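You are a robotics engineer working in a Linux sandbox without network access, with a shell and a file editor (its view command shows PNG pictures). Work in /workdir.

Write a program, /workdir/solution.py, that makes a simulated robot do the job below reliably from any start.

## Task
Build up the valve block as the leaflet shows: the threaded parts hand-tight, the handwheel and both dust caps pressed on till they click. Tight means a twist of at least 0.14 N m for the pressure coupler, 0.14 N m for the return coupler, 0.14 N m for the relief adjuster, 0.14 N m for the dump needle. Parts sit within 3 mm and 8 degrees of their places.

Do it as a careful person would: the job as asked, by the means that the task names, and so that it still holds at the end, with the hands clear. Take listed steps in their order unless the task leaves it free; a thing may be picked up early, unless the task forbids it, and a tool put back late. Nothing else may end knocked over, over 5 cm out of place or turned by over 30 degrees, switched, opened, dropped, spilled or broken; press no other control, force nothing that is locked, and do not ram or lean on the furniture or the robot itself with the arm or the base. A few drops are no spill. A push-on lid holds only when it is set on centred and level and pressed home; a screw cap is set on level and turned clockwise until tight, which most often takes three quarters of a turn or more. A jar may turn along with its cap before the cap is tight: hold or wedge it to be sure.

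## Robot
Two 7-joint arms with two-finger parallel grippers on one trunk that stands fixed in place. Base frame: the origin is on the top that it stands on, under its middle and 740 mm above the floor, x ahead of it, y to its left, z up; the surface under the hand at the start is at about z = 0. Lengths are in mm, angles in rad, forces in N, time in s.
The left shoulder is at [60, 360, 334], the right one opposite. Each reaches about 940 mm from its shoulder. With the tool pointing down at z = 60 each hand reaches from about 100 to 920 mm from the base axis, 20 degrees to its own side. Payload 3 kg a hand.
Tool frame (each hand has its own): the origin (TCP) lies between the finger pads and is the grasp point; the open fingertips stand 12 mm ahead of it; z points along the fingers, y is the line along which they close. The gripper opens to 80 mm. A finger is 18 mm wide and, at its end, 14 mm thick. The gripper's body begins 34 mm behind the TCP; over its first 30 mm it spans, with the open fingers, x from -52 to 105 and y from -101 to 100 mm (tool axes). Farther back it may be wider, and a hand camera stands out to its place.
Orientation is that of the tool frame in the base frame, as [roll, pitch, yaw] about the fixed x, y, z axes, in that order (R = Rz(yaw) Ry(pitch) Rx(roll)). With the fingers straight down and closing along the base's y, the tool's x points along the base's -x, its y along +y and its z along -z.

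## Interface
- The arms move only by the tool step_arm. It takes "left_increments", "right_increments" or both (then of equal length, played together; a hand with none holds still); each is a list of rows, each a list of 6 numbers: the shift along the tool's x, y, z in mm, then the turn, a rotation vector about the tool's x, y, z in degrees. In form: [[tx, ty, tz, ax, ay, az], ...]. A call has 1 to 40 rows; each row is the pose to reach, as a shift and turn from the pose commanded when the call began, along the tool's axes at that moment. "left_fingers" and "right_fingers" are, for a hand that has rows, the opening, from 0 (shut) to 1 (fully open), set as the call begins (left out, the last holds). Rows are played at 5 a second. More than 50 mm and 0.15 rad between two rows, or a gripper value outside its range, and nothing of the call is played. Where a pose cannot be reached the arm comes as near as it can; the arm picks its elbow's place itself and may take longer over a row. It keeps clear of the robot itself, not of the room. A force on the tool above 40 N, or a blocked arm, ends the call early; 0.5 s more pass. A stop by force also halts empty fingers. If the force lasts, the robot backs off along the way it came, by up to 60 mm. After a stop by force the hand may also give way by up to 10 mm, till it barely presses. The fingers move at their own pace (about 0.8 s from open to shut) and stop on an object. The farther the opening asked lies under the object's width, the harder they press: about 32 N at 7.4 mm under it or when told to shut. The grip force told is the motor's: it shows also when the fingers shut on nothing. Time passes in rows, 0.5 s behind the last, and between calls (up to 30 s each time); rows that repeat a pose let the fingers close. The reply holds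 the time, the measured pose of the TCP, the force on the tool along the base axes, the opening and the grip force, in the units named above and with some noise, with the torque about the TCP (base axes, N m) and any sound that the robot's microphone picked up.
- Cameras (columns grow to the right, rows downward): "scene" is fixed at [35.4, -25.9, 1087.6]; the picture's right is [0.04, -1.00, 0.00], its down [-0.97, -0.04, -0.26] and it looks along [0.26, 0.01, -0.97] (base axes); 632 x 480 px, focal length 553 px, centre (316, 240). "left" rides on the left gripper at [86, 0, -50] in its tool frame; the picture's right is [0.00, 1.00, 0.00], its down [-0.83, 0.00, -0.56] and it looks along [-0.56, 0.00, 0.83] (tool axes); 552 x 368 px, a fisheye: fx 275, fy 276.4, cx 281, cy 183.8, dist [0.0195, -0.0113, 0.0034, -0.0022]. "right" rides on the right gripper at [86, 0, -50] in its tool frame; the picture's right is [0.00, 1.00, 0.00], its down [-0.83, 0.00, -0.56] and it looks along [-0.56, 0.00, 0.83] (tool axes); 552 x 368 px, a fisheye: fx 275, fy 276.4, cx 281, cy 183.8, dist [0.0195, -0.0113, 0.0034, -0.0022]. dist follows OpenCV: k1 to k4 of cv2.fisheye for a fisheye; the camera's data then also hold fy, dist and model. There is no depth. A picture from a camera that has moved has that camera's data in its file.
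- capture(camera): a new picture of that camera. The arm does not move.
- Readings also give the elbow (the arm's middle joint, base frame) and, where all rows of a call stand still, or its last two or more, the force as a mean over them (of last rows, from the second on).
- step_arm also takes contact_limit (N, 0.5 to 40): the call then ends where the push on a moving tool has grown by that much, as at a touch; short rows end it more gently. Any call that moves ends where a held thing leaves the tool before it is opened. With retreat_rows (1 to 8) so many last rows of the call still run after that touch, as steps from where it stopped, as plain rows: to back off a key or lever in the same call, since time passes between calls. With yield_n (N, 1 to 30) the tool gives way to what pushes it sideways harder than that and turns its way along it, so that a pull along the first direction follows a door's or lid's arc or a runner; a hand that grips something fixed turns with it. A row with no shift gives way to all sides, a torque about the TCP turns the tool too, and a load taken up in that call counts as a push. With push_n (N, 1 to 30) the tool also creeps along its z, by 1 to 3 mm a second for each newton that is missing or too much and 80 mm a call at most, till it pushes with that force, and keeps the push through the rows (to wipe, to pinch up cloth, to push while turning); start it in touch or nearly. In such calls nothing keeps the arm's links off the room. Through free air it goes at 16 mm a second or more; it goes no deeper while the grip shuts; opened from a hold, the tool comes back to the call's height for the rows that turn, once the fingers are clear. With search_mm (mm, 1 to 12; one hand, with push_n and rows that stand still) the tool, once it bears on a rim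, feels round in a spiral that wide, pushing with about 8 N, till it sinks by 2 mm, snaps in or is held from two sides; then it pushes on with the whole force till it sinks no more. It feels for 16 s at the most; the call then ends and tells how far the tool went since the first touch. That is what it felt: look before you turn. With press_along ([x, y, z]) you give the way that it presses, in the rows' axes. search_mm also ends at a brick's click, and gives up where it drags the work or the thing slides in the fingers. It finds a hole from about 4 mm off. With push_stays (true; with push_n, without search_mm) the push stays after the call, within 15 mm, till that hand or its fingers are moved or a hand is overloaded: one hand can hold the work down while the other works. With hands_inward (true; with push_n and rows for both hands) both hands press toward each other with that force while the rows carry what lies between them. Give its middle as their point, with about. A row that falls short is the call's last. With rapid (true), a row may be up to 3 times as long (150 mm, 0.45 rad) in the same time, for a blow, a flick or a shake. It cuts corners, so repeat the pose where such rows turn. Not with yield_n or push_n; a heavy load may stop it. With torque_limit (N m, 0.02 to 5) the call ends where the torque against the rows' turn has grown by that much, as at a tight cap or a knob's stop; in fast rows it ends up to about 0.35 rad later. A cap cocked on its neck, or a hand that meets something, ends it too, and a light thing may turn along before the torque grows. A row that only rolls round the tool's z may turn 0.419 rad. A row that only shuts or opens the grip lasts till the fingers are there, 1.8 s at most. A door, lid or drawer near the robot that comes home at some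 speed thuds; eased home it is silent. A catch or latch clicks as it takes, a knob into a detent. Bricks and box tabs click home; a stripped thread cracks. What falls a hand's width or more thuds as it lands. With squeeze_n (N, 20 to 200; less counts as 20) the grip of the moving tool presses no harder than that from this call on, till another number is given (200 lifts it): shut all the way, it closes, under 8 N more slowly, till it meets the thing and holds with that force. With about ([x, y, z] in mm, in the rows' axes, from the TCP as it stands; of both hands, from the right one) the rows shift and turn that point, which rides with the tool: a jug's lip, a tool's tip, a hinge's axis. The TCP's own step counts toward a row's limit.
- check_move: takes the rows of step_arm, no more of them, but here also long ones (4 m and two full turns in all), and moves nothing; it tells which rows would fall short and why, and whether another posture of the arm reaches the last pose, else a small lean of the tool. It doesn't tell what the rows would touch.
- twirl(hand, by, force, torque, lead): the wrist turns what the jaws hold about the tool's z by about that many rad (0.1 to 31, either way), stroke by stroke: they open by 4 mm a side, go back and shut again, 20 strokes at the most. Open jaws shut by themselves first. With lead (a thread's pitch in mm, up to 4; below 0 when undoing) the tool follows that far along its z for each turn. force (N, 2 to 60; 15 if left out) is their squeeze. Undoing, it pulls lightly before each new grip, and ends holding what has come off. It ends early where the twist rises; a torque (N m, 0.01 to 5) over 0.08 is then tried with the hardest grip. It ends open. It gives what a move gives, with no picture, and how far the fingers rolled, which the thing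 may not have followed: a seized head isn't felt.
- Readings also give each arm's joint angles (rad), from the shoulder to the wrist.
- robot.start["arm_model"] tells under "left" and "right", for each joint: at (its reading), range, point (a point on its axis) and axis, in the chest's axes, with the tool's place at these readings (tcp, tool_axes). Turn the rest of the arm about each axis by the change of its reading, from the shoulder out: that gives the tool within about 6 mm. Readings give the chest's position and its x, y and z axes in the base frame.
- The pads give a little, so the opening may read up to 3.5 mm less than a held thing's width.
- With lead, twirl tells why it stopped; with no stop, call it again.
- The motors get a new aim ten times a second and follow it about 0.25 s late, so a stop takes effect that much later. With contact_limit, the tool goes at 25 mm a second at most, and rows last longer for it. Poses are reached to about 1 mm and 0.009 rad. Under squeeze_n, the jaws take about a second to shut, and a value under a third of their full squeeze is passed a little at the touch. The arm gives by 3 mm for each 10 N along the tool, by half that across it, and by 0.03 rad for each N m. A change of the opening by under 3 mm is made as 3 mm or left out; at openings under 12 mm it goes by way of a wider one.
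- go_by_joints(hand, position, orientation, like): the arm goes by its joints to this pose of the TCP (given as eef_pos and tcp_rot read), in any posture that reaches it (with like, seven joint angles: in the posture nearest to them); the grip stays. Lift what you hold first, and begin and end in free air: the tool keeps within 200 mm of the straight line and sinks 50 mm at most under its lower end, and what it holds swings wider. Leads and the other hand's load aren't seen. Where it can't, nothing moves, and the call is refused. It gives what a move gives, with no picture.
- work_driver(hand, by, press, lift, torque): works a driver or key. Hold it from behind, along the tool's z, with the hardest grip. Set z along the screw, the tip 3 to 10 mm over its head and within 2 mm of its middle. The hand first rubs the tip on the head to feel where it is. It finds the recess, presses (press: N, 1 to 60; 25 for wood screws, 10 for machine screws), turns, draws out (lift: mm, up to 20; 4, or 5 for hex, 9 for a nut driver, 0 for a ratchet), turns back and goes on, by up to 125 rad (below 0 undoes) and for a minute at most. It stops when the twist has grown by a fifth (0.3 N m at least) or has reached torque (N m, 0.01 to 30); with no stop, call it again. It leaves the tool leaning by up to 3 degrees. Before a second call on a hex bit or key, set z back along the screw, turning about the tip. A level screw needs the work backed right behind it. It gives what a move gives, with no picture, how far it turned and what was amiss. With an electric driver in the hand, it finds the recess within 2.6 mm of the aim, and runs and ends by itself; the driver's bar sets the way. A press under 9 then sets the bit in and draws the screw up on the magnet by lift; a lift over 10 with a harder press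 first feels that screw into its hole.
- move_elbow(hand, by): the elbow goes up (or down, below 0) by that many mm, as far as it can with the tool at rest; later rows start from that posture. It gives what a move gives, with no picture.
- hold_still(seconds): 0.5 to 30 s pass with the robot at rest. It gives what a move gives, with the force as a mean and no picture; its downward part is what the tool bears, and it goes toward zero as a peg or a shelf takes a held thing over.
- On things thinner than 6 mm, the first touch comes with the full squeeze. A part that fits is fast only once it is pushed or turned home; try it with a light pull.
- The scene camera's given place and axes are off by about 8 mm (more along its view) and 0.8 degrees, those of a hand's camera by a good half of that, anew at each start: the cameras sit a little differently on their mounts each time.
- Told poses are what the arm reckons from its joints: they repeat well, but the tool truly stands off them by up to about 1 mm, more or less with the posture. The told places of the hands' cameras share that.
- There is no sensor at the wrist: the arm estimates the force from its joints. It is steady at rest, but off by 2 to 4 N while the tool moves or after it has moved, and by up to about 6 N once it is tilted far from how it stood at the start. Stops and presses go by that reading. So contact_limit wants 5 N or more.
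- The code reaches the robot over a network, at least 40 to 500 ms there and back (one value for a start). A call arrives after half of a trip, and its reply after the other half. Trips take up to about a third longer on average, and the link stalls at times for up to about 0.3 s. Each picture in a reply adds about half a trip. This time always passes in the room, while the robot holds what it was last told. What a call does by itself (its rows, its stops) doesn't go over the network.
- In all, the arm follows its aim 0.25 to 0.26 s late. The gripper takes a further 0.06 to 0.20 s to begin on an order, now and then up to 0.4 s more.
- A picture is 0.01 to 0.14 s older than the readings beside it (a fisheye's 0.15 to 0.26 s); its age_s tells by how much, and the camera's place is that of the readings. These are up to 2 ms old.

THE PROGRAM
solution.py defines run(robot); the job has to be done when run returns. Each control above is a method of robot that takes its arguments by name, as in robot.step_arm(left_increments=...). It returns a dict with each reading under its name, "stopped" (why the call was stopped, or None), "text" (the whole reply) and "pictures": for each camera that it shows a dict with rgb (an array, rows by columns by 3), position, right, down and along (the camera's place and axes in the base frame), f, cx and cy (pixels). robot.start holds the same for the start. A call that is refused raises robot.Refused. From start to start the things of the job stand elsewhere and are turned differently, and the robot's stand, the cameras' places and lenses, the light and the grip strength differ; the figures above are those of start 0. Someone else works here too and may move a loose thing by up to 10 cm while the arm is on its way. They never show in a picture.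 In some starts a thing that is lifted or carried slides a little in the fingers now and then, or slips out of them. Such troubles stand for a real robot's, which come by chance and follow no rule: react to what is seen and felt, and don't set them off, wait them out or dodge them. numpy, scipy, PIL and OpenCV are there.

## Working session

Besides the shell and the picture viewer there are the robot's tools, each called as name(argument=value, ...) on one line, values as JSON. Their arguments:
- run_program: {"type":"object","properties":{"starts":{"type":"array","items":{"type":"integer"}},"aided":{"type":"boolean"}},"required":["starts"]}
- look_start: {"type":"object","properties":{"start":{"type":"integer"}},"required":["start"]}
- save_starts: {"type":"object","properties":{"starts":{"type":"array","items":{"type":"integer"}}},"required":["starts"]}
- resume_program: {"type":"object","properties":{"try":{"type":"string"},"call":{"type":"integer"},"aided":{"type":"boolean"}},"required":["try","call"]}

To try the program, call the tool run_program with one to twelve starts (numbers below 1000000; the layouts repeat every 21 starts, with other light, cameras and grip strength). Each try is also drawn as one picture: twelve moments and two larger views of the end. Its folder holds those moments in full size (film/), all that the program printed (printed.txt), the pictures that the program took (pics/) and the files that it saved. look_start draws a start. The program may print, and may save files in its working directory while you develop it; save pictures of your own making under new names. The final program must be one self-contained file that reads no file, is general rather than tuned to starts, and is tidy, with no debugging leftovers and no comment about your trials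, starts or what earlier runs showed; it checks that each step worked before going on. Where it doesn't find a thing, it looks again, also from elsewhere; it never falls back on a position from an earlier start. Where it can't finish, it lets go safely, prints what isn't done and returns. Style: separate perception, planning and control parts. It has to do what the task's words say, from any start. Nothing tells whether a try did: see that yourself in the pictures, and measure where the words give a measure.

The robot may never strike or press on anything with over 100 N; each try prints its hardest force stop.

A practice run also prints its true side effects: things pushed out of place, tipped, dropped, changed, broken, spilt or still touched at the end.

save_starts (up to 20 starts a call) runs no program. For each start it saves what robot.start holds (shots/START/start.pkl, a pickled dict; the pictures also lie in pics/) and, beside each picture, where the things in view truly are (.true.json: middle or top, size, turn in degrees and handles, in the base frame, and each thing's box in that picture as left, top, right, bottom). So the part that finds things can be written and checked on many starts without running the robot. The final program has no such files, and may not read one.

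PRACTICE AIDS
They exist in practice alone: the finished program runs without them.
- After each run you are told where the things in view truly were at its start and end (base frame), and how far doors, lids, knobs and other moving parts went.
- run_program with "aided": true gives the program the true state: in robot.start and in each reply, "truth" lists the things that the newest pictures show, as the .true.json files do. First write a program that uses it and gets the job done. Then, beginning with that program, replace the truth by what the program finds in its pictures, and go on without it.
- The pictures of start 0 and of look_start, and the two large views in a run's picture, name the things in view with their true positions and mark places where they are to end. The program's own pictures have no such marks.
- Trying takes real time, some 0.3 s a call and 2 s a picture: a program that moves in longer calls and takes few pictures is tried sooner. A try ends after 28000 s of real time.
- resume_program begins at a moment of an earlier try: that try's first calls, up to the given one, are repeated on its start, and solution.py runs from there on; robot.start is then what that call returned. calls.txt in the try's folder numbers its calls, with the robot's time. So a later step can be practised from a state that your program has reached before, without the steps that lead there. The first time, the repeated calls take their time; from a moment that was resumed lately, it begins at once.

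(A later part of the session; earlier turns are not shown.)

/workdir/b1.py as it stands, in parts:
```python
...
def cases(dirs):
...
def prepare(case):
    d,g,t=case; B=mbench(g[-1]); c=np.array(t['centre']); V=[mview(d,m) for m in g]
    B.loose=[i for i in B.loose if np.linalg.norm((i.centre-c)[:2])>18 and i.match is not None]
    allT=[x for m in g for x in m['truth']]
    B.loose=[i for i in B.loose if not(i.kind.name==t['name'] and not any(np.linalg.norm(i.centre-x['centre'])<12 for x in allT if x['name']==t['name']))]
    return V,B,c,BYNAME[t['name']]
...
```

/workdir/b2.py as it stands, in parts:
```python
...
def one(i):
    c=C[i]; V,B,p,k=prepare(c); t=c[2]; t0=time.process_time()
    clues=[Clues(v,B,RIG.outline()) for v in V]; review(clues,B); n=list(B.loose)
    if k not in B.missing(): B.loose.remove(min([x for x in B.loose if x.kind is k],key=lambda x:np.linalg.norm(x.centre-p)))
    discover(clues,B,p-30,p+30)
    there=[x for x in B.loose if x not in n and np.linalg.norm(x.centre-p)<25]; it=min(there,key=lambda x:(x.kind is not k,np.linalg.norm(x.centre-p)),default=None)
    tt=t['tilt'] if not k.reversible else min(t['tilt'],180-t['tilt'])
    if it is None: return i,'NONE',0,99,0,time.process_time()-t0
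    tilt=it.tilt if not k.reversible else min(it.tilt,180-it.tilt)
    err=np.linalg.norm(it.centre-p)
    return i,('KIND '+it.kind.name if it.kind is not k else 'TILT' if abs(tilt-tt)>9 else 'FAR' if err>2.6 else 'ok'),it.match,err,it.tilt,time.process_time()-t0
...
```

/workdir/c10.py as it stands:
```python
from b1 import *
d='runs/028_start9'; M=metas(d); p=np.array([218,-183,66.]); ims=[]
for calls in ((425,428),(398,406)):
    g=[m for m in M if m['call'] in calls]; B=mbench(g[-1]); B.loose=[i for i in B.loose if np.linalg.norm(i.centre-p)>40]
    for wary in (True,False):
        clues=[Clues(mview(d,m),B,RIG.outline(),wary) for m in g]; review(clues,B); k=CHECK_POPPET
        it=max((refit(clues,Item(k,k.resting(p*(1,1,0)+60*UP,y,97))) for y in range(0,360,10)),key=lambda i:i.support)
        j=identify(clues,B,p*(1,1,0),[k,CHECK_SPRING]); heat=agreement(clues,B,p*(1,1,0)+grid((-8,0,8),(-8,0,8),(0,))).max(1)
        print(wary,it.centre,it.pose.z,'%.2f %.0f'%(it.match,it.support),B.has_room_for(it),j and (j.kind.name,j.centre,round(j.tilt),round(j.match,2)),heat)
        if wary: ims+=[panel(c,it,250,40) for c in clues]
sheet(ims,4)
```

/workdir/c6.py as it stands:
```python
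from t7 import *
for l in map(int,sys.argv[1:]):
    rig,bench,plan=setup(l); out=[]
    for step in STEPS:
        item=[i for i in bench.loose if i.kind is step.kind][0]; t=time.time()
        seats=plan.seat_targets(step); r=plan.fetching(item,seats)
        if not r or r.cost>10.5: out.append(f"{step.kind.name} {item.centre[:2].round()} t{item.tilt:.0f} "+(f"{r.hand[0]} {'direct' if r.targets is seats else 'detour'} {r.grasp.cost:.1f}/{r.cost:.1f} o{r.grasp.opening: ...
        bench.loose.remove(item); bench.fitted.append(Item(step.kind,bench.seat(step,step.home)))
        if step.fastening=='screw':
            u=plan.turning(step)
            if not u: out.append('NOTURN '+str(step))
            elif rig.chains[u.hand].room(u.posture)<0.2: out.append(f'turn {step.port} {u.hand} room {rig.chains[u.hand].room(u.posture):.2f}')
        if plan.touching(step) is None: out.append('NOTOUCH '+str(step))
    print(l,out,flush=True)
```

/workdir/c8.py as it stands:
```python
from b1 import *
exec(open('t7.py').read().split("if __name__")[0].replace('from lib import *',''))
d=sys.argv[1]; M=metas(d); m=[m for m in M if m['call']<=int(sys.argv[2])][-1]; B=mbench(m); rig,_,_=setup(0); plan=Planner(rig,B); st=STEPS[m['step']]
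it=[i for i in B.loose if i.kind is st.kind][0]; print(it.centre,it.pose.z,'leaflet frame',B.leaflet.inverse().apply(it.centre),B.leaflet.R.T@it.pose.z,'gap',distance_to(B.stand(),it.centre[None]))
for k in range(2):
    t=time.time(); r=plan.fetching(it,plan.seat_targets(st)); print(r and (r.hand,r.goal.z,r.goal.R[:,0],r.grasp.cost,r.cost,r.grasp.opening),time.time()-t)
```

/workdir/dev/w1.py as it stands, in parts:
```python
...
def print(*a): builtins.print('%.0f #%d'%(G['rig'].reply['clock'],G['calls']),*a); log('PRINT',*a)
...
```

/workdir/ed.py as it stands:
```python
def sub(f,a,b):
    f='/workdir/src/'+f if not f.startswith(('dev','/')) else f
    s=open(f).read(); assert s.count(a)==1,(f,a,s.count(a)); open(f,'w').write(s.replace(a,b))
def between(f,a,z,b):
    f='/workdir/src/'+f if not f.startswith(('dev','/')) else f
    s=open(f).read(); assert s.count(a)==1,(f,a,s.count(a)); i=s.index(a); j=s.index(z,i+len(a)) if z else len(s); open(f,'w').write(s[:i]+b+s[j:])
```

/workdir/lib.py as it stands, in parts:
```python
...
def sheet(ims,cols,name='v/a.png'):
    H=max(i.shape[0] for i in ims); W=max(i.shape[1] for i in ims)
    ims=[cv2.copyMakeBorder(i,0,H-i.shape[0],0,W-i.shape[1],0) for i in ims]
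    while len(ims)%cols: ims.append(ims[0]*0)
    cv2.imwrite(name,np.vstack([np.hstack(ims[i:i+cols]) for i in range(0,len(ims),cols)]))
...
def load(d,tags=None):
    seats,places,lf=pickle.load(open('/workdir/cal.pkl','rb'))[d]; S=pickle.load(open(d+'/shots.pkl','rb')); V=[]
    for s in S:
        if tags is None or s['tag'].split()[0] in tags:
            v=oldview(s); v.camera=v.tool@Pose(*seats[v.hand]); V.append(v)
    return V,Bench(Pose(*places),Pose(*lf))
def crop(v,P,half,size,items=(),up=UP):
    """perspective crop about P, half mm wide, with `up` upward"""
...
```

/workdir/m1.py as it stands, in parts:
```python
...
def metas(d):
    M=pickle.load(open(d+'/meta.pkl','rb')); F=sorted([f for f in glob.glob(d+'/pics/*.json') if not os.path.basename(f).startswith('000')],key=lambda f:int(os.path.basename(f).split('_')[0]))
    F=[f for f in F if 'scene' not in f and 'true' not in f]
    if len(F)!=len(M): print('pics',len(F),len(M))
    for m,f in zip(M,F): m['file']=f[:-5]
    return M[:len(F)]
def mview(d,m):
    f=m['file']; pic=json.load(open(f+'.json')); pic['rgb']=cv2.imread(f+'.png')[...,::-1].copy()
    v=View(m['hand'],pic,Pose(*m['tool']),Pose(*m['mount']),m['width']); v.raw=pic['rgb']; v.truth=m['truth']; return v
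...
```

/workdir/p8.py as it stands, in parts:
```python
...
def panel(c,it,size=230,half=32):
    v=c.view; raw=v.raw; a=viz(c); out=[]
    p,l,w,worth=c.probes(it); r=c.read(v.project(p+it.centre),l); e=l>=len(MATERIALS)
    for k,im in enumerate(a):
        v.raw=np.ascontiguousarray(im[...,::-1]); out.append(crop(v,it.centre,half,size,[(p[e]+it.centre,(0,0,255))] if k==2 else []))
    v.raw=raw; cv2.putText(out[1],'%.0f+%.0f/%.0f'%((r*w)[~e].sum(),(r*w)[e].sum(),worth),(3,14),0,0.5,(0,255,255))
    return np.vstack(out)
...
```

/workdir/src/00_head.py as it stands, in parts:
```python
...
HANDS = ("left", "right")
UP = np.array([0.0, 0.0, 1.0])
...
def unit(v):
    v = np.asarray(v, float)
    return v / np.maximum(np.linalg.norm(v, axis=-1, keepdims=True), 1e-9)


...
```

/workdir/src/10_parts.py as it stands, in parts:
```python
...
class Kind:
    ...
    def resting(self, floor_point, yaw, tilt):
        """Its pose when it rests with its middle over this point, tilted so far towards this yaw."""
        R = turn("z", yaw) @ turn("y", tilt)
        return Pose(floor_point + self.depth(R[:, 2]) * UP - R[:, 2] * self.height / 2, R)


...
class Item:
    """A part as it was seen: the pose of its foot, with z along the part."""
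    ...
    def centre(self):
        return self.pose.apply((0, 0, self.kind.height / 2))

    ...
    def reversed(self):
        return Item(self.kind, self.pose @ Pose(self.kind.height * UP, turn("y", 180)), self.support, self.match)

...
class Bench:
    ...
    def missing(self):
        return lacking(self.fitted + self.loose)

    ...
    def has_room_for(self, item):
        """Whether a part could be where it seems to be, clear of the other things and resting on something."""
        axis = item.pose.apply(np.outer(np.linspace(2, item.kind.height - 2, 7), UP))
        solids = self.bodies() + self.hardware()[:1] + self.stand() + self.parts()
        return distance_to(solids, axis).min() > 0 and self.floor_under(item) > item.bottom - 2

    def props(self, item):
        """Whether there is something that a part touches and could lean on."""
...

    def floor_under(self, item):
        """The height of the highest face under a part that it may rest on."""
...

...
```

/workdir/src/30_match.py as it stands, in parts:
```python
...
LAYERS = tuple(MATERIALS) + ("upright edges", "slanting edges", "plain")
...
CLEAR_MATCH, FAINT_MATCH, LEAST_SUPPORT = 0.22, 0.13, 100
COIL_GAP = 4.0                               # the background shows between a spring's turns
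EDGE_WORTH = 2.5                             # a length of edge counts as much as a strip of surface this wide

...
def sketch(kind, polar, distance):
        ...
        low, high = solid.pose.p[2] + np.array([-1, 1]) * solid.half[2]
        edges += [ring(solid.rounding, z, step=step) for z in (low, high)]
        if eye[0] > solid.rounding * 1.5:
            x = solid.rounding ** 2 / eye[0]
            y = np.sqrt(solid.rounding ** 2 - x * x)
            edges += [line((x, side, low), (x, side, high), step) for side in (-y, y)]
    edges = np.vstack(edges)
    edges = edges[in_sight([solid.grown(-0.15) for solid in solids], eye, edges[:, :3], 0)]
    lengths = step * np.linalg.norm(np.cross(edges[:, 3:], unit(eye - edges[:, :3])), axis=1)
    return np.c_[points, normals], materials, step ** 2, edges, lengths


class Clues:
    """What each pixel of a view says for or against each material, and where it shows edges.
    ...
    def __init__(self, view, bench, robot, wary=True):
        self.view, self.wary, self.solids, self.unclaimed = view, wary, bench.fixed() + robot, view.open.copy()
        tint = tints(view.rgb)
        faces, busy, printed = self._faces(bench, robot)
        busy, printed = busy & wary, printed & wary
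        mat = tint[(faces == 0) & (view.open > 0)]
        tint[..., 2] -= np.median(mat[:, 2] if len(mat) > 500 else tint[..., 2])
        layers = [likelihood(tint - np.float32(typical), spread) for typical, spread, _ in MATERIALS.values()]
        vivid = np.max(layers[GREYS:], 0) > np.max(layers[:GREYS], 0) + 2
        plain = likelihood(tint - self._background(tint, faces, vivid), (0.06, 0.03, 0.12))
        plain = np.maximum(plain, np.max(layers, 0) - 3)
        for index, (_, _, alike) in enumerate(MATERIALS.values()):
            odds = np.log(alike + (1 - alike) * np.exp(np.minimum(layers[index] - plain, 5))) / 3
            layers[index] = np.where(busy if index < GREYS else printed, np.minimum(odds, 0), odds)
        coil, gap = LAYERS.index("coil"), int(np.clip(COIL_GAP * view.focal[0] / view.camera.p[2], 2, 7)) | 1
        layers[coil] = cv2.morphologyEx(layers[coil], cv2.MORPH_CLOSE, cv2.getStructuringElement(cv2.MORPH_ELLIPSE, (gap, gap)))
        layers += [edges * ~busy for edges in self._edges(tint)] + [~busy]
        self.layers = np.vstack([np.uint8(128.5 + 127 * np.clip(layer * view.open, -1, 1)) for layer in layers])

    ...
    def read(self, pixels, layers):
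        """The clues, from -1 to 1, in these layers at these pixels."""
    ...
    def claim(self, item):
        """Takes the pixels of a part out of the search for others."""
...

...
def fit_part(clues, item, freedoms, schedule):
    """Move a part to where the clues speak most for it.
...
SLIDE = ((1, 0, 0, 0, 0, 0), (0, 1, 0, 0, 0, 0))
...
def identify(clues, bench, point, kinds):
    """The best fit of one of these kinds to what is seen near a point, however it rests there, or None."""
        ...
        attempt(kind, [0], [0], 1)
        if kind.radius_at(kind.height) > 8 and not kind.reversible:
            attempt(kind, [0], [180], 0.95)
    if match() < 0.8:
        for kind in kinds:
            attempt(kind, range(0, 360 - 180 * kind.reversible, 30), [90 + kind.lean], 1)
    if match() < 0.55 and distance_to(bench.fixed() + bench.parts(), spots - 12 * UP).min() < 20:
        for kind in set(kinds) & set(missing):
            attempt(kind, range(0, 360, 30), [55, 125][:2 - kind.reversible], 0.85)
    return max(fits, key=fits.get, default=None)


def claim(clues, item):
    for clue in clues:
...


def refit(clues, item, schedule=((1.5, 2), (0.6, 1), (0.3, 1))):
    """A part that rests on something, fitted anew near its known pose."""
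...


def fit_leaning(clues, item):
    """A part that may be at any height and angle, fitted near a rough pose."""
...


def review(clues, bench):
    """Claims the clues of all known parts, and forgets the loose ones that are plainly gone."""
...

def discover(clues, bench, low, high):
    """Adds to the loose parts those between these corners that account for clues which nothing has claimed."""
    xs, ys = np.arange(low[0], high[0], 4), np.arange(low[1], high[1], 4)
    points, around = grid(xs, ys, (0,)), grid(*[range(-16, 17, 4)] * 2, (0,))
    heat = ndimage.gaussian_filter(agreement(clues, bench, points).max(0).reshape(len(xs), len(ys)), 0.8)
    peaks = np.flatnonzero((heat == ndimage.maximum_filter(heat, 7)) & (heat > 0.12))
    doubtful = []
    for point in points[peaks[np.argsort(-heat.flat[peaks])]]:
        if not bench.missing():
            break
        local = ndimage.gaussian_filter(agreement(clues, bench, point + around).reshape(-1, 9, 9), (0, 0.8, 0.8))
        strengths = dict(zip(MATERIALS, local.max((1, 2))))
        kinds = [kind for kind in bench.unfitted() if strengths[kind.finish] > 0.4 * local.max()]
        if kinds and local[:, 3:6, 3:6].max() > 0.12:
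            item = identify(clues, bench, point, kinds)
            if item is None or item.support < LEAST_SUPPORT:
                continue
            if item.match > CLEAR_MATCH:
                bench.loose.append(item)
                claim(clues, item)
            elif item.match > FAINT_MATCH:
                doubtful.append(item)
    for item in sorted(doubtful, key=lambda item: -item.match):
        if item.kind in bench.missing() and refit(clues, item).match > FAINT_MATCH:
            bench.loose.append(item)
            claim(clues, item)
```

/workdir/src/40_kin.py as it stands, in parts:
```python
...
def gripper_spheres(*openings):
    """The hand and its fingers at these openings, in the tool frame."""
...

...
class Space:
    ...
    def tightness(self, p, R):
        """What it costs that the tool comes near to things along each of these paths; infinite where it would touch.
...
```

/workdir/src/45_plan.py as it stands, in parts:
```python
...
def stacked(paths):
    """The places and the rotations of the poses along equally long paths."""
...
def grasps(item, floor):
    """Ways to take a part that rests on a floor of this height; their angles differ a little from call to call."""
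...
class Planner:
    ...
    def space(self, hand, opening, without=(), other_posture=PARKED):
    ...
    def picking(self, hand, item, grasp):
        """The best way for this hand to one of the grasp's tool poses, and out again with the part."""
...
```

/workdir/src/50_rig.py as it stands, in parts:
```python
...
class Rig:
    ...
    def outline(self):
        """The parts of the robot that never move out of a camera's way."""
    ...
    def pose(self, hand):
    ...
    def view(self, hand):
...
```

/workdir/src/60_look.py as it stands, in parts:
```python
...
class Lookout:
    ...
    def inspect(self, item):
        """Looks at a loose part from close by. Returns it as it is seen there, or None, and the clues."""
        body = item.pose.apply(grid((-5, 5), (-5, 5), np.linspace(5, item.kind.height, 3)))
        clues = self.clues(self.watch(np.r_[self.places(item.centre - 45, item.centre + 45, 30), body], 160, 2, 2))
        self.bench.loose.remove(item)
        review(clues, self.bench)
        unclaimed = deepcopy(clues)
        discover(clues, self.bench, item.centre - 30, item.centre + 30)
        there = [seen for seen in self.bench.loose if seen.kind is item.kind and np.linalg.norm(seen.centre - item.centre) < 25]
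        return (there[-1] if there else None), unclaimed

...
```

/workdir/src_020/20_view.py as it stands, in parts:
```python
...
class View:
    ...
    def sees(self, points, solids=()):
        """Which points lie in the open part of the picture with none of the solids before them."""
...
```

View /workdir/v/a.png

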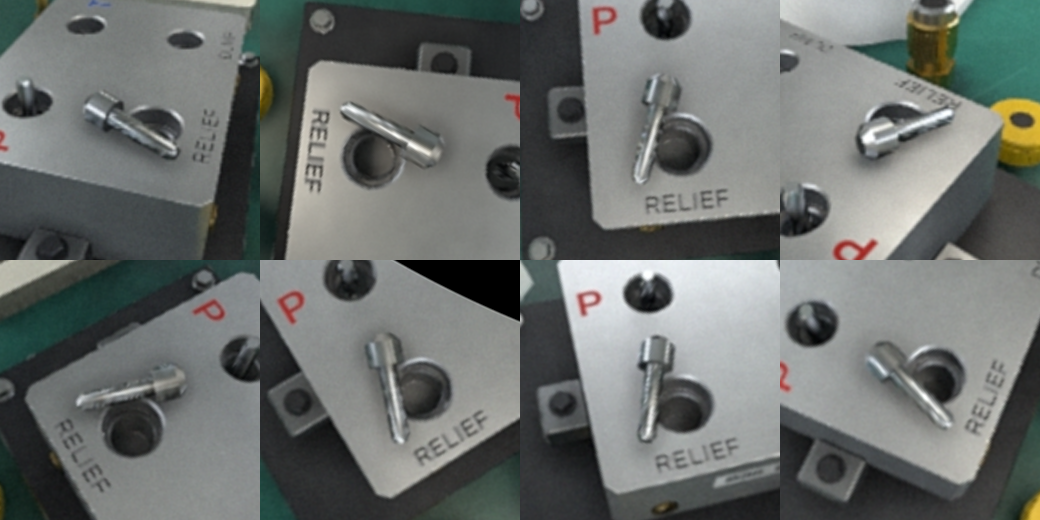

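```bash
cd /workdir && cp -r src src_028 && cat > e1.py <<'E'
from ed import sub
sub('30_match.py','''        coil, gap = LAYERS.index("coil"), int(np.clip(COIL_GAP * view.focal[0] / view.camera.p[2], 2, 7)) | 1
        layers[coil] = cv2.morphologyEx(layers[coil], cv2.MORPH_CLOSE, cv2.getStructuringElement(cv2.MORPH_ELLIPSE, (gap, gap)))
''','''        gap = int(np.clip(STREAK_GAP * view.focal[0] / view.camera.p[2], 2, 7)) | 1
        for index in range(STREAKY):
            layers[index] = cv2.morphologyEx(layers[index], cv2.MORPH_CLOSE, cv2.getStructuringElement(cv2.MORPH_ELLIPSE, (gap, gap)))
''')
sub('30_match.py','COIL_GAP = 4.0                               # the background shows between a spring\'s turns','STREAKY, STREAK_GAP = 3, 4.0                 # between a spring\'s turns or steel\'s glints it looks like the background')
E
python e1.py; OMP_NUM_THREADS=1 python c10.py; cat o1.txt o2.txt
```

```text
True [ 217.7  -184.2    66.03] [-0.94  0.32 -0.12] 0.12 131 True ('check poppet', array([ 217.6 , -183.  ,   66.03]), 97, np.float64(0.1)) [0.41 0.04 0.36 0.2  0.   0.   0.   0.   0.  ]
False [ 218.3  -186.9    66.03] [ 0.97  0.22 -0.12] 0.20 333 True ('check spring', array([ 216. , -189.4,   66.8]), 90, np.float64(0.35)) [0.63 0.3  0.62 0.63 0.   0.   0.   0.   0.  ]
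True [ 218.6  -182.7    66.03] [-0.93  0.34 -0.12] 0.10 112 True ('check poppet', array([ 218.4 , -183.  ,   66.03]), 97, np.float64(0.1)) [0.31 0.18 0.29 0.26 0.   0.   0.   0.   0.  ]
False [ 218.3  -182.7    66.03] [-0.91  0.4  -0.12] 0.19 311 True ('check poppet', array([ 218.4 , -183.  ,   66.03]), 97, np.float64(0.19)) [0.58 0.21 0.58 0.5  0.   0.   0.   0.   0.  ]
0 []
1 []
2 []
3 []
4 []
5 []
11 []
12 []
```

View /workdir/v/a.png

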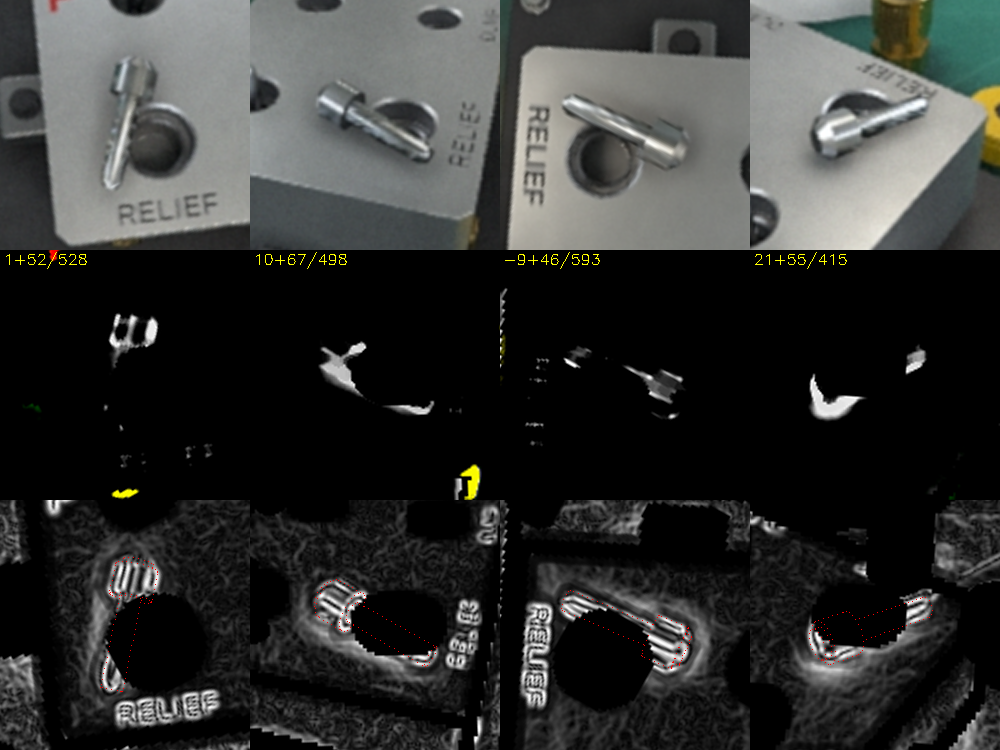

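```bash
cd /workdir && cat o1.txt o2.txt; pgrep -f c6.py; cat b5.py; cat > e2.py <<'E'
from b1 import *
C=pickle.load(open('cases.pkl','rb')); print(len(C))
N=cases(sorted(glob.glob('runs/028*')))
N=[c for c in N if c[2]['name'] in ('check poppet','check spring','return coupler','dump needle','relief poppet') and (c[2]['tilt']>5 or c[2]['centre'][2]>50)]
print(len(N)); pickle.dump(C[:294]+N,open('cases.pkl','wb'))
for i,c in enumerate(N): print(294+i,c[0][5:],c[2]['name'],c[2]['centre'],c[2]['tilt'])
E
OMP_NUM_THREADS=1 python e2.py
```

```text
0 []
1 []
2 []
3 []
4 []
5 []
6 ['return dust cap [ 159. -421.] t0 r direct 8.9/10.9 o47 len5 10s']
7 []
11 []
12 []
13 []
9622
9624
from m1 import *
from multiprocessing import Pool
def one(d):
    M=metas(d); S=[m for m in M if m['step'] is None and not m['tag'].startswith('/drop') and m['tag'] in('/find_fixtures','/survey')]
    last=[m for m in S if m['tag']=='/survey'][-1]; mounts={m['hand']:m['mount'] for m in S}; B=mbench(last); B.loose=[]
    S=[m for m in S if m['leaflet']]; V=[mview(d,dict(m,mount=mounts[m['hand']])) for m in S]; T={}
    for m in S:
        for t in m['truth']:
            if t['name'] in BYNAME: T[t['name'],round(t['centre'][0]/9),round(t['centre'][1]/9)]=t
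    t0=time.process_time(); clues=[Clues(v,B,RIG.outline()) for v in V]; discover(clues,B,*(B.block.p+WORK_AREA)); out=[]
    for it in B.loose:
        t=min(T.values(),key=lambda t:np.linalg.norm(it.centre-t['centre'])); e=np.linalg.norm(it.centre-t['centre'])
        if t['name']!=it.kind.name or e>4 or abs(t['tilt']-it.tilt)>9 or it.match<0.3: out.append(f"{it.kind.name} {it.centre.round()} t{it.tilt:.0f} m{it.match:.2f} vs {t['name']} e{e:.0f} t{t['tilt']}")
    return d[5:],len(V),len(B.loose),[k.name for k in B.missing()],out,round(time.process_time()-t0)
if __name__=='__main__':
    for r in Pool(2).map(one,[d for a in sys.argv[1:] for d in sorted(glob.glob('runs/'+a+'*'))],1): print(*r)
294
43
294 028_start13 check spring [332.0, -122.0, 7.0] 90
295 028_start13 check spring [332.0, -122.0, 7.0] 90
296 028_start13 check spring [353.0, -156.0, 7.0] 90
297 028_start13 check spring [344.0, -173.0, 7.0] 90
298 028_start13 return coupler [345.0, -301.0, 13.0] 96
299 028_start13 return coupler [345.0, -301.0, 13.0] 96
300 028_start13 return coupler [345.0, -301.0, 13.0] 96
301 028_start13 return coupler [345.0, -301.0, 13.0] 96
302 028_start13 return coupler [345.0, -301.0, 13.0] 96
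303 028_start13 return coupler [345.0, -301.0, 13.0] 96
304 028_start13 return coupler [345.0, -301.0, 13.0] 96
305 028_start13 return coupler [345.0, -301.0, 13.0] 96
306 028_start13 return coupler [418.0, -476.0, 13.0] 96
307 028_start13 dump needle [365.0, -421.0, 12.0] 90
308 028_start13 dump needle [420.0, -570.0, 12.0] 90
309 028_start14 check poppet [357.0, 44.0, 11.0] 76
310 028_start14 check poppet [357.0, 44.0, 11.0] 76
311 028_start14 check poppet [357.0, 44.0, 11.0] 76
312 028_start14 check poppet [357.0, 44.0, 11.0] 76
313 028_start14 check poppet [530.0, 122.0, 6.0] 97
314 028_start14 check poppet [450.0, 329.0, 6.0] 97
315 028_start14 relief poppet [177.0, -46.0, 7.0] 98
316 028_start14 relief poppet [191.0, -45.0, 7.0] 98
317 028_start14 relief poppet [450.0, 90.0, 7.0] 98
318 028_start14 check spring [414.0, 281.0, 7.0] 90
319 028_start14 check spring [283.0, -90.0, 67.0] 90
320 028_start2 check poppet [171.0, 178.0, 6.0] 97
321 028_start2 check poppet [420.0, -333.0, 6.0] 97
322 028_start2 dump needle [191.0, -69.0, 12.0] 90
323 028_start20 check poppet [340.0, 131.0, 81.0] 0
324 028_start20 relief poppet [393.0, 170.0, 7.0] 98
325 028_start20 relief poppet [393.0, 170.0, 7.0] 98
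326 028_start20 relief poppet [393.0, 170.0, 7.0] 98
327 028_start20 relief poppet [393.0, 170.0, 7.0] 98
328 028_start20 relief poppet [393.0, 170.0, 7.0] 98
329 028_start20 relief poppet [393.0, 170.0, 7.0] 98
330 028_start20 relief poppet [393.0, 170.0, 7.0] 98
331 028_start20 relief poppet [300.0, 571.0, 7.0] 98
332 028_start20 check spring [244.0, 171.0, 76.0] 0
333 028_start20 return coupler [253.0, 71.0, 88.0] 0
334 028_start7 check spring [447.0, -22.0, 7.0] 90
335 028_start9 check poppet [218.0, -183.0, 66.0] 97
336 028_start9 check poppet [218.0, -183.0, 66.0] 97
```

```bash
cd /workdir && cat > e1.py <<'E'
from ed import sub
sub('30_match.py','''    lengths = step * np.linalg.norm(np.cross(edges[:, 3:], unit(eye - edges[:, :3])), axis=1)
''','''    ways = np.where((materials == LAYERS.index("coil"))[:, None], np.cross(UP, normals), UP)
    streaks = np.c_[points, ways][~flat & (materials < STREAKY)][::2]
    lengths = np.r_[np.full(len(edges), step), np.full(len(streaks), 2 * step ** 2 * STREAK_WORTH / EDGE_WORTH)]
    edges = np.r_[edges, streaks]
    lengths *= np.linalg.norm(np.cross(edges[:, 3:], unit(eye - edges[:, :3])), axis=1)
''')
sub('30_match.py','EDGE_WORTH = 2.5 ','STREAK_WORTH = float(__import__("os").environ.get("SW",0.7))\nEDGE_WORTH = 2.5 ')
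E
python e1.py; OMP_NUM_THREADS=1 python c10.py;  sleep 400; cat o1.txt o2.txt
```

```text
True [ 217.7  -180.     66.03] [-0.9   0.41 -0.12] 0.12 197 True ('check poppet', array([ 218.  , -177.4 ,   66.03]), 97, np.float64(0.11)) [0.41 0.04 0.36 0.2  0.   0.   0.   0.   0.  ]
False [ 217.4  -184.5    66.03] [-0.92  0.38 -0.12] 0.22 463 True ('check poppet', array([ 217.6 , -185.8 ,   66.03]), 97, np.float64(0.21)) [0.63 0.3  0.62 0.63 0.   0.   0.   0.   0.  ]
True [ 221.   -181.8    66.03] [-0.95  0.28 -0.12] 0.14 204 True ('check poppet', array([ 218.4 , -182.6 ,   66.03]), 97, np.float64(0.14)) [0.31 0.18 0.29 0.26 0.   0.   0.   0.   0.  ]
False [ 218.   -183.     66.03] [-0.92  0.38 -0.12] 0.25 525 True ('check poppet', array([ 218.  , -183.  ,   66.03]), 97, np.float64(0.25)) [0.58 0.21 0.58 0.5  0.   0.   0.   0.   0.  ]
0 []
1 []
2 []
3 []
4 []
5 []
6 ['return dust cap [ 159. -421.] t0 r direct 8.9/10.9 o47 len5 10s']
7 []
8 []
9 []
10 []
11 []
12 []
13 []
14 []
15 ['pressure dust cap [ 174. -280.] t0 l direct 6.8/17.8 o51 len5 24s']
16 ['pressure dust cap [ 184. -352.] t0 l direct 14.3/20.1 o80 len7 19s']
17 ['dump handwheel [ 95. -26.] t0 r direct 8.7/11.8 o80 len14 20s']
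18 []
19 []
20 []
```

```bash
cd /workdir && export OMP_NUM_THREADS=1; F="t['name'] in ('check poppet','check spring','return coupler','dump needle','relief poppet')"; time SW=0.0 python b2.py "$F"; time SW=0.6 python b2.py "$F"
```

```text
8 024_start11 return coupler [240.0, -181.0, 52.0] 0 -> ok m0.26 e0.9 tilt0
57 024_start37 dump needle [256.0, -352.0, 34.0] 90 -> FAR m0.29 e3.2 tilt90
59 024_start37 check spring [414.0, -49.0, 7.0] 90 -> KIND relief poppet m0.52 e21.4 tilt0
163 020_start20 check poppet [187.0, 448.0, 21.0] 0 -> ok m0.30 e1.3 tilt0
255 022_start6 check poppet [355.0, 130.0, 31.0] 0 -> ok m0.29 e1.6 tilt0
309 028_start14 check poppet [357.0, 44.0, 11.0] 76 -> TILT m0.27 e4.7 tilt114
311 028_start14 check poppet [357.0, 44.0, 11.0] 76 -> TILT m0.33 e6.9 tilt110
312 028_start14 check poppet [357.0, 44.0, 11.0] 76 -> TILT m0.25 e5.7 tilt127
333 028_start20 return coupler [253.0, 71.0, 88.0] 0 -> ok m0.26 e0.4 tilt0
334 028_start7 check spring [447.0, -22.0, 7.0] 90 -> ok m0.22 e0.4 tilt90
335 028_start9 check poppet [218.0, -183.0, 66.0] 97 -> NONE m0.00 e99.0 tilt0
336 028_start9 check poppet [218.0, -183.0, 66.0] 97 -> NONE m0.00 e99.0 tilt0
195 bad 7 cpu 0.70
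check poppet 45 [0.29 0.43 0.45 0.56] err 0.55
relief poppet 38 [0.53 0.58 0.61 0.73] err 0.62
check spring 44 [0.22 0.49 0.56 0.63] err 0.59
return coupler 36 [0.26 0.42 0.46 0.58] err 0.58
dump needle 25 [0.4  0.46 0.49 0.55] err 0.87
8 024_start11 return coupler [240.0, -181.0, 52.0] 0 -> ok m0.25 e0.9 tilt0
57 024_start37 dump needle [256.0, -352.0, 34.0] 90 -> FAR m0.25 e3.2 tilt90
163 020_start20 check poppet [187.0, 448.0, 21.0] 0 -> ok m0.26 e0.9 tilt0
255 022_start6 check poppet [355.0, 130.0, 31.0] 0 -> NONE m0.00 e99.0 tilt0
309 028_start14 check poppet [357.0, 44.0, 11.0] 76 -> NONE m0.00 e99.0 tilt0
311 028_start14 check poppet [357.0, 44.0, 11.0] 76 -> KIND check spring m0.23 e6.0 tilt90
312 028_start14 check poppet [357.0, 44.0, 11.0] 76 -> TILT m0.31 e7.1 tilt97
333 028_start20 return coupler [253.0, 71.0, 88.0] 0 -> ok m0.25 e0.4 tilt0
334 028_start7 check spring [447.0, -22.0, 7.0] 90 -> ok m0.22 e0.4 tilt90
335 028_start9 check poppet [218.0, -183.0, 66.0] 97 -> FAR m0.13 e3.0 tilt97
336 028_start9 check poppet [218.0, -183.0, 66.0] 97 -> NONE m0.00 e99.0 tilt0
195 bad 7 cpu 0.70
check poppet 44 [0.26 0.4  0.44 0.53] err 0.55
relief poppet 38 [0.53 0.58 0.61 0.73] err 0.62
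check spring 45 [0.22 0.45 0.52 0.59] err 0.63
return coupler 36 [0.25 0.38 0.41 0.48] err 0.71
dump needle 25 [0.37 0.41 0.42 0.5 ] err 0.81
real	1m13.743s
user	2m22.520s
sys	0m0.602s

real	1m13.768s
user	2m21.933s
sys	0m0.462s
```

```bash
cd /workdir && export OMP_NUM_THREADS=1; cp src_028/30_match.py src/30_match.py; F="t['name'] in ('check poppet','check spring','return coupler','dump needle','relief poppet')"; python b2.py "$F"; cat > e3.py <<'E'
from b1 import *
C=pickle.load(open('cases.pkl','rb')); ims=[]
for i in map(int,sys.argv[1:]):
    V,B,p,k=prepare(C[i]); ims.append(np.vstack([crop(v,p,40,250) for v in V]))
sheet(ims,len(ims))
E
python e3.py 309 310 311 312
```

```text
8 024_start11 return coupler [240.0, -181.0, 52.0] 0 -> ok m0.25 e0.9 tilt0
13 024_start11 check poppet [355.0, 67.0, 31.0] 0 -> ok m0.30 e0.0 tilt0
57 024_start37 dump needle [256.0, -352.0, 34.0] 90 -> ok m0.28 e2.2 tilt90
59 024_start37 check spring [414.0, -49.0, 7.0] 90 -> KIND relief poppet m0.52 e21.4 tilt0
163 020_start20 check poppet [187.0, 448.0, 21.0] 0 -> ok m0.29 e1.3 tilt0
255 022_start6 check poppet [355.0, 130.0, 31.0] 0 -> ok m0.27 e1.6 tilt0
309 028_start14 check poppet [357.0, 44.0, 11.0] 76 -> TILT m0.25 e4.7 tilt114
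311 028_start14 check poppet [357.0, 44.0, 11.0] 76 -> TILT m0.31 e7.0 tilt108
312 028_start14 check poppet [357.0, 44.0, 11.0] 76 -> TILT m0.30 e6.8 tilt97
333 028_start20 return coupler [253.0, 71.0, 88.0] 0 -> ok m0.24 e0.4 tilt0
334 028_start7 check spring [447.0, -22.0, 7.0] 90 -> ok m0.22 e0.4 tilt90
335 028_start9 check poppet [218.0, -183.0, 66.0] 97 -> NONE m0.00 e99.0 tilt0
336 028_start9 check poppet [218.0, -183.0, 66.0] 97 -> NONE m0.00 e99.0 tilt0
195 bad 6 cpu 0.69
check poppet 45 [0.27 0.39 0.42 0.53] err 0.52
relief poppet 38 [0.53 0.58 0.61 0.73] err 0.62
check spring 44 [0.22 0.49 0.56 0.63] err 0.59
return coupler 36 [0.24 0.39 0.44 0.57] err 0.61
dump needle 26 [0.28 0.44 0.47 0.53] err 0.88
```

View /workdir/v/a.png

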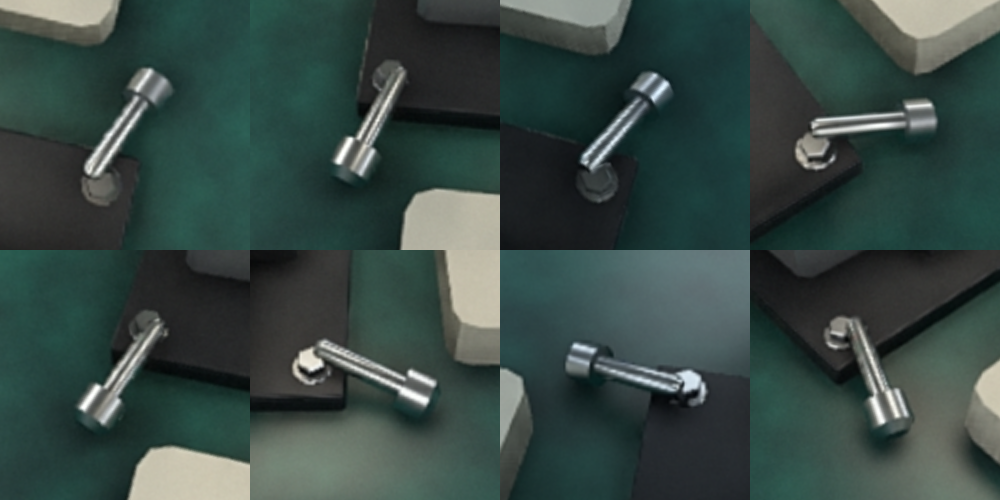

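```bash
cd /workdir && export OMP_NUM_THREADS=1; cat > e4.py <<'E'
from b1 import *
C=pickle.load(open('cases.pkl','rb'))
for i in (309,310,311,312):
    V,B,p,k=prepare(C[i]); clues=[Clues(v,B,RIG.outline()) for v in V]; review(clues,B)
    best=max((fit_part(clues,Item(k,k.resting(p*(1,1,0),y,76)),SLIDE,((2,3),)) for y in range(0,360,10)),key=lambda i:i.support)
    f=fit_leaning(clues,best); print(i,best.centre,round(best.tilt),'%.2f'%best.match,f.centre,round(f.tilt),'%.2f'%f.match,B.has_room_for(f),B.props(f),B.floor_under(f),f.bottom)
    j=identify(clues,B,p*(1,1,0),[k]); print('  ',j.centre,round(j.tilt),'%.2f'%j.match,j.pose.z,f.pose.z)
E
python e4.py
```

```text
309 [357.    44.    11.39] 76 0.39 [357.    44.    12.79] 72 0.39 True True 0.0 0.20441828792067618
   [357.    44.    13.51] 122 0.31 [ 0.31  0.79 -0.53] [-0.32 -0.89  0.31]
310 [357.    44.    11.39] 76 0.41 [357.    44.    10.79] 78 0.41 True True 0.0 -0.06120372952773856
   [357.    44.    10.63] 79 0.40 [-0.38 -0.91  0.19] [-0.39 -0.9   0.21]
311 [357.    44.    11.39] 76 0.42 [356.4   44.    12.59] 74 0.43 True True 0.0 0.6816789448634069
   [356.4   47.6    5.11] 108 0.31 [-0.45 -0.84 -0.31] [-0.36 -0.89  0.27]
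312 [357.    44.    11.39] 76 0.36 [357.    43.4   11.99] 74 0.36 True True 0.0 0.08185215104434995
   [362.6   51.2   16.03] 97 0.26 [-0.48 -0.87 -0.12] [-0.3  -0.91  0.27]
```

```bash
cd /workdir && export OMP_NUM_THREADS=1; cat > e1.py <<'E'
from ed import sub
sub('30_match.py','''        coil, gap = LAYERS.index("coil"), int(np.clip(COIL_GAP * view.focal[0] / view.camera.p[2], 2, 7)) | 1
        layers[coil] = cv2.morphologyEx(layers[coil], cv2.MORPH_CLOSE, cv2.getStructuringElement(cv2.MORPH_ELLIPSE, (gap, gap)))
''','''        gap = int(np.clip(STREAK_GAP * view.focal[0] / view.camera.p[2], 2, 7)) | 1
        patch = cv2.getStructuringElement(cv2.MORPH_ELLIPSE, (gap, gap))
        layers[:STREAKY] = [cv2.morphologyEx(layer, cv2.MORPH_CLOSE, patch) for layer in layers[:STREAKY]]
''')
sub('30_match.py','COIL_GAP = 4.0                               # the background shows between a spring\'s turns','STREAKY, STREAK_GAP = 3, 4.0                 # between steel\'s glints and a spring\'s turns they look like the background')
sub('30_match.py','[55, 125][:2 - kind.reversible]','[55, 75, 105, 125][:4 - 2 * kind.reversible]')
sub('10_parts.py','self.floor_under(item) > item.bottom - 2','-3 < item.bottom - self.floor_under(item) < 2')
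sub('30_match.py','''def discover(clues, bench, low, high):
    """Adds to the loose parts those between these corners that account for clues which nothing has claimed."""''','''def discover(clues, bench, low, high, expected=None):
    """Adds to the loose parts those between these corners that account for clues which nothing has claimed.

    A faint match will do for a kind that is missing, and a fainter one still for the kind that is expected there.
    """''')
sub('30_match.py','''            if item is None or item.support < LEAST_SUPPORT:
                continue
            if item.match > CLEAR_MATCH:
                bench.loose.append(item)
                claim(clues, item)
            elif item.match > FAINT_MATCH:
                doubtful.append(item)
    for item in sorted(doubtful, key=lambda item: -item.match):
        if item.kind in bench.missing() and refit(clues, item).match > FAINT_MATCH:
            bench.loose.append(item)
            claim(clues, item)
''','''            if item and item.match > CLEAR_MATCH and item.support > LEAST_SUPPORT:
                bench.loose.append(item)
                claim(clues, item)
            elif item:
                doubtful.append(item)
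    for item in sorted(doubtful, key=lambda item: -item.match):
        fit, share = refit(clues, item), 0.6 if item.kind is expected else 1
        if item.kind in bench.missing() and min(fit.match / FAINT_MATCH, fit.support / LEAST_SUPPORT) > share:
            bench.loose.append(item)
            claim(clues, item)
''')
sub('60_look.py','discover(clues, self.bench, item.centre - 30, item.centre + 30)','discover(clues, self.bench, item.centre - 30, item.centre + 30, item.kind)')
E
python e1.py; sed -i 's/discover(clues,B,p-30,p+30)/discover(clues,B,p-30,p+30,k)/' b2.py; python b2.py; time python b5.py 020 022 024 025
```

```text
7 024_start11 pressure coupler [231.0, -207.0, 57.0] 0 -> TILT m0.36 e2.8 tilt180
8 024_start11 return coupler [240.0, -181.0, 52.0] 0 -> ok m0.26 e0.9 tilt0
59 024_start37 check spring [414.0, -49.0, 7.0] 90 -> KIND relief poppet m0.52 e21.4 tilt0
163 020_start20 check poppet [187.0, 448.0, 21.0] 0 -> ok m0.30 e1.3 tilt0
255 022_start6 check poppet [355.0, 130.0, 31.0] 0 -> ok m0.29 e1.6 tilt0
309 028_start14 check poppet [357.0, 44.0, 11.0] 76 -> KIND check spring m0.30 e5.8 tilt90
312 028_start14 check poppet [357.0, 44.0, 11.0] 76 -> TILT m0.38 e3.5 tilt65
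333 028_start20 return coupler [253.0, 71.0, 88.0] 0 -> ok m0.26 e0.4 tilt0
334 028_start7 check spring [447.0, -22.0, 7.0] 90 -> ok m0.22 e0.4 tilt90
335 028_start9 check poppet [218.0, -183.0, 66.0] 97 -> ok m0.10 e0.4 tilt97
336 028_start9 check poppet [218.0, -183.0, 66.0] 97 -> ok m0.10 e0.4 tilt97
337 bad 4 cpu 0.64
check poppet 48 [0.1  0.41 0.44 0.56] err 0.57
relief poppet 38 [0.53 0.58 0.61 0.73] err 0.62
check spring 44 [0.22 0.49 0.56 0.63] err 0.59
relief spring 22 [0.33 0.67 0.77 0.81] err 0.70
pressure coupler 26 [0.45 0.59 0.61 0.69] err 0.80
return coupler 36 [0.26 0.42 0.46 0.58] err 0.58
relief adjuster 27 [0.34 0.63 0.65 0.73] err 0.67
dump needle 26 [0.35 0.46 0.49 0.55] err 0.86
dump handwheel 25 [0.77 0.83 0.84 0.86] err 0.87
pressure dust cap 23 [0.82 0.85 0.86 0.88] err 0.60
return dust cap 18 [0.74 0.82 0.84 0.87] err 0.75
020_start1 32 13 [] ['check spring [265.  50.  26.] t0 m0.23 vs check spring e1 t0'] 13
020_start10 32 13 [] [] 13
020_start14 32 13 [] [] 12
020_start16 32 13 [] [] 11
020_start17 27 13 [] [] 10
020_start19 32 13 [] [] 11
020_start20 32 13 [] [] 11
020_start9 30 13 [] [] 11
022_start12 32 13 [] [] 12
022_start13 29 13 [] [] 11
022_start16 32 13 [] [] 10
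022_start2 31 13 [] [] 9
022_start4 32 13 [] [] 13
022_start6 32 13 [] [] 11
022_start7 32 13 [] [] 11
022_start8 32 13 [] [] 13
024_start11 32 13 [] [] 15
024_start15 32 13 [] [] 14
024_start18 32 14 [] ['return coupler [ 62. 605.  13.] t97 m0.24 vs check poppet e290 t0', 'check poppet [356.  21.  31.] t0 m0.30 vs check poppet e0 t0'] 13
024_start3 32 13 [] [] 12
024_start37 31 13 [] [] 11
024_start5 32 13 [] [] 12
025_start43 32 13 [] [] 15
025_start45 32 13 [] [] 12
025_start46 32 13 [] [] 15
025_start47 32 13 [] [] 13
025_start53 32 13 [] [] 23
025_start57 31 13 [] [] 12
025_start58 31 13 [] [] 11
025_start60 32 13 [] [] 13
real	3m20.602s
user	6m25.702s
sys	0m1.098s
```

```bash
cd /workdir && export OMP_NUM_THREADS=1; python e3.py 7 8 59; cat > e4.py <<'E'
from b1 import *
C=pickle.load(open('cases.pkl','rb'))
for i in (7,):
    V,B,p,k=prepare(C[i]); clues=[Clues(v,B,RIG.outline()) for v in V]; review(clues,B); print([(x.kind.name,x.centre) for x in B.loose if np.linalg.norm(x.centre-p)<80])
    for t in (0,180):
        f=refit(clues,Item(k,k.resting(p*(1,1,0)+24*UP,0,t))); print(t,f.centre,f.match,f.support,B.has_room_for(f),f.bottom,B.floor_under(f))
E
python e4.py
```

```text
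[('relief adjuster', array([ 291., -206.,   16.]))]
0 [ 231.3 -207.6   57. ] 0.2642743414918505 996.9347686767578 True 24.0 23.999999999924
180 [ 231.6 -204.    57. ] 0.36760380096164175 1382.8079528808594 True 24.0 23.999999999924
```

View /workdir/v/a.png

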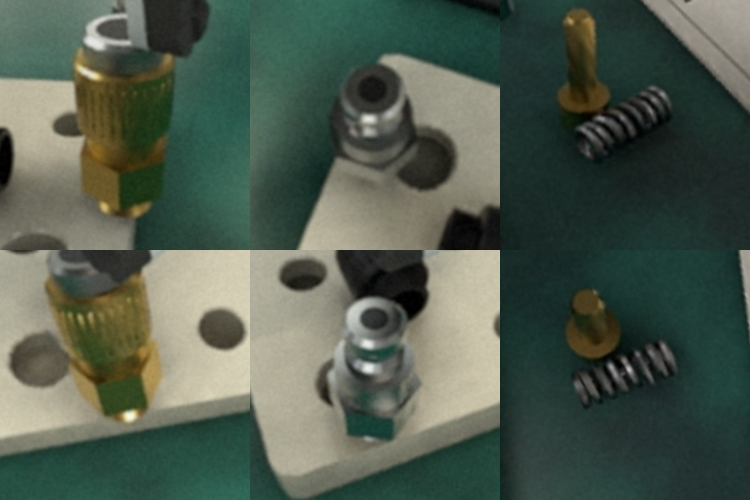

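```bash
cd /workdir && export OMP_NUM_THREADS=1; cat >> e4.py <<'E'
    ims=[]
    for t in (0,180):
        f=refit(clues,Item(k,k.resting(p*(1,1,0)+24*UP,0,t))); ims+=[panel(c,f,250,50) for c in clues]
    sheet(ims,4); print([m['tag'] for m in C[i][1]])
E
python e4.py
```

```text
[('relief adjuster', array([ 291., -206.,   16.]))]
0 [ 231.3 -207.6   57. ] 0.2642743414918505 996.9347686767578 True 24.0 23.999999999924
180 [ 231.6 -204.    57. ] 0.36760380096164175 1382.8079528808594 True 24.0 23.999999999924
['/drop pressure coupler', '/drop pressure coupler']
```

View /workdir/v/a.png

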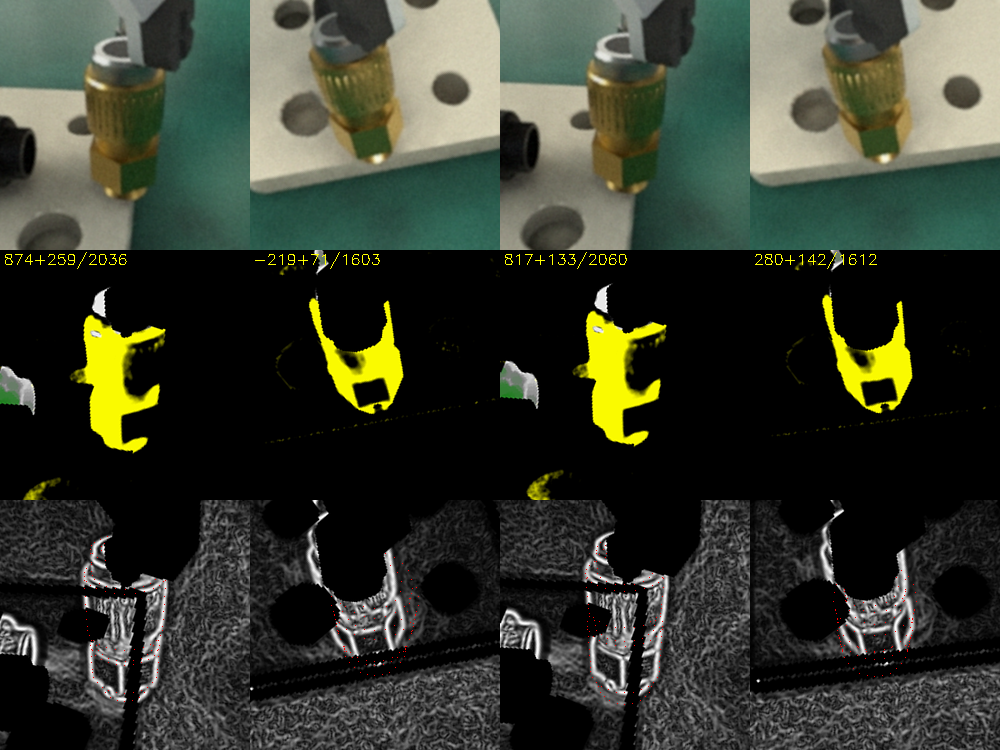

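```bash
cd /workdir && export OMP_NUM_THREADS=1; cat > e5.py <<'E'
exec(open('c8.py').read().split('for k in range(2)')[0])
floor=B.floor_under(it); n=0; print(B.leaflet.p,B.leaflet.R[:,0],B.block.p,[(i.kind.name,i.centre.round()) for i in B.loose if np.linalg.norm(i.centre-it.centre)<150])
G=sorted((g for e in (it,it.reversed()) for g in grasps(e,floor)),key=lambda g:g.cost); print(len(G))
for g in G:
    sp=plan.space('right',g.opening,[it]); sp.tool_spheres=gripper_spheres(*np.arange(g.opening,g.width,-25))
    t=sp.tightness(*stacked([[x] for x in g.tools]))
    if np.isfinite(t).any():
        r=[plan.picking(h,it,g) for h in HANDS]; print('%.1f w%.0f o%.0f'%(g.cost,g.width,g.opening),g.tools[0].z,t.min().round(1),[x and round(x.cost,1) for x in r])
E
python e5.py runs/028_start7 357 | head -40; python - <<'E'
from b1 import *
d='runs/028_start7'; M=metas(d); p=np.array([447,-22,7.]); ims=[]
for m in M:
    if 330<m['call']<380:
        v=mview(d,m)
        if v.sees(p[None])[0] and np.linalg.norm(v.camera.p-p)<300: ims.append(crop(v,p,90,330))
sheet(ims[:3],3)
E
```

```text
[446.  -21.9   6.8] [0.23 0.97 0.  ] leaflet frame [ -11.51 -110.13    6.8 ] [0.12 0.99 0.  ] gap [13.34]
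[469.22  86.37   0.  ] [ 0.99 -0.11  0.  ] [289.91  19.89   0.  ] [('check spring', array([446., -22.,   7.]))]
693
```

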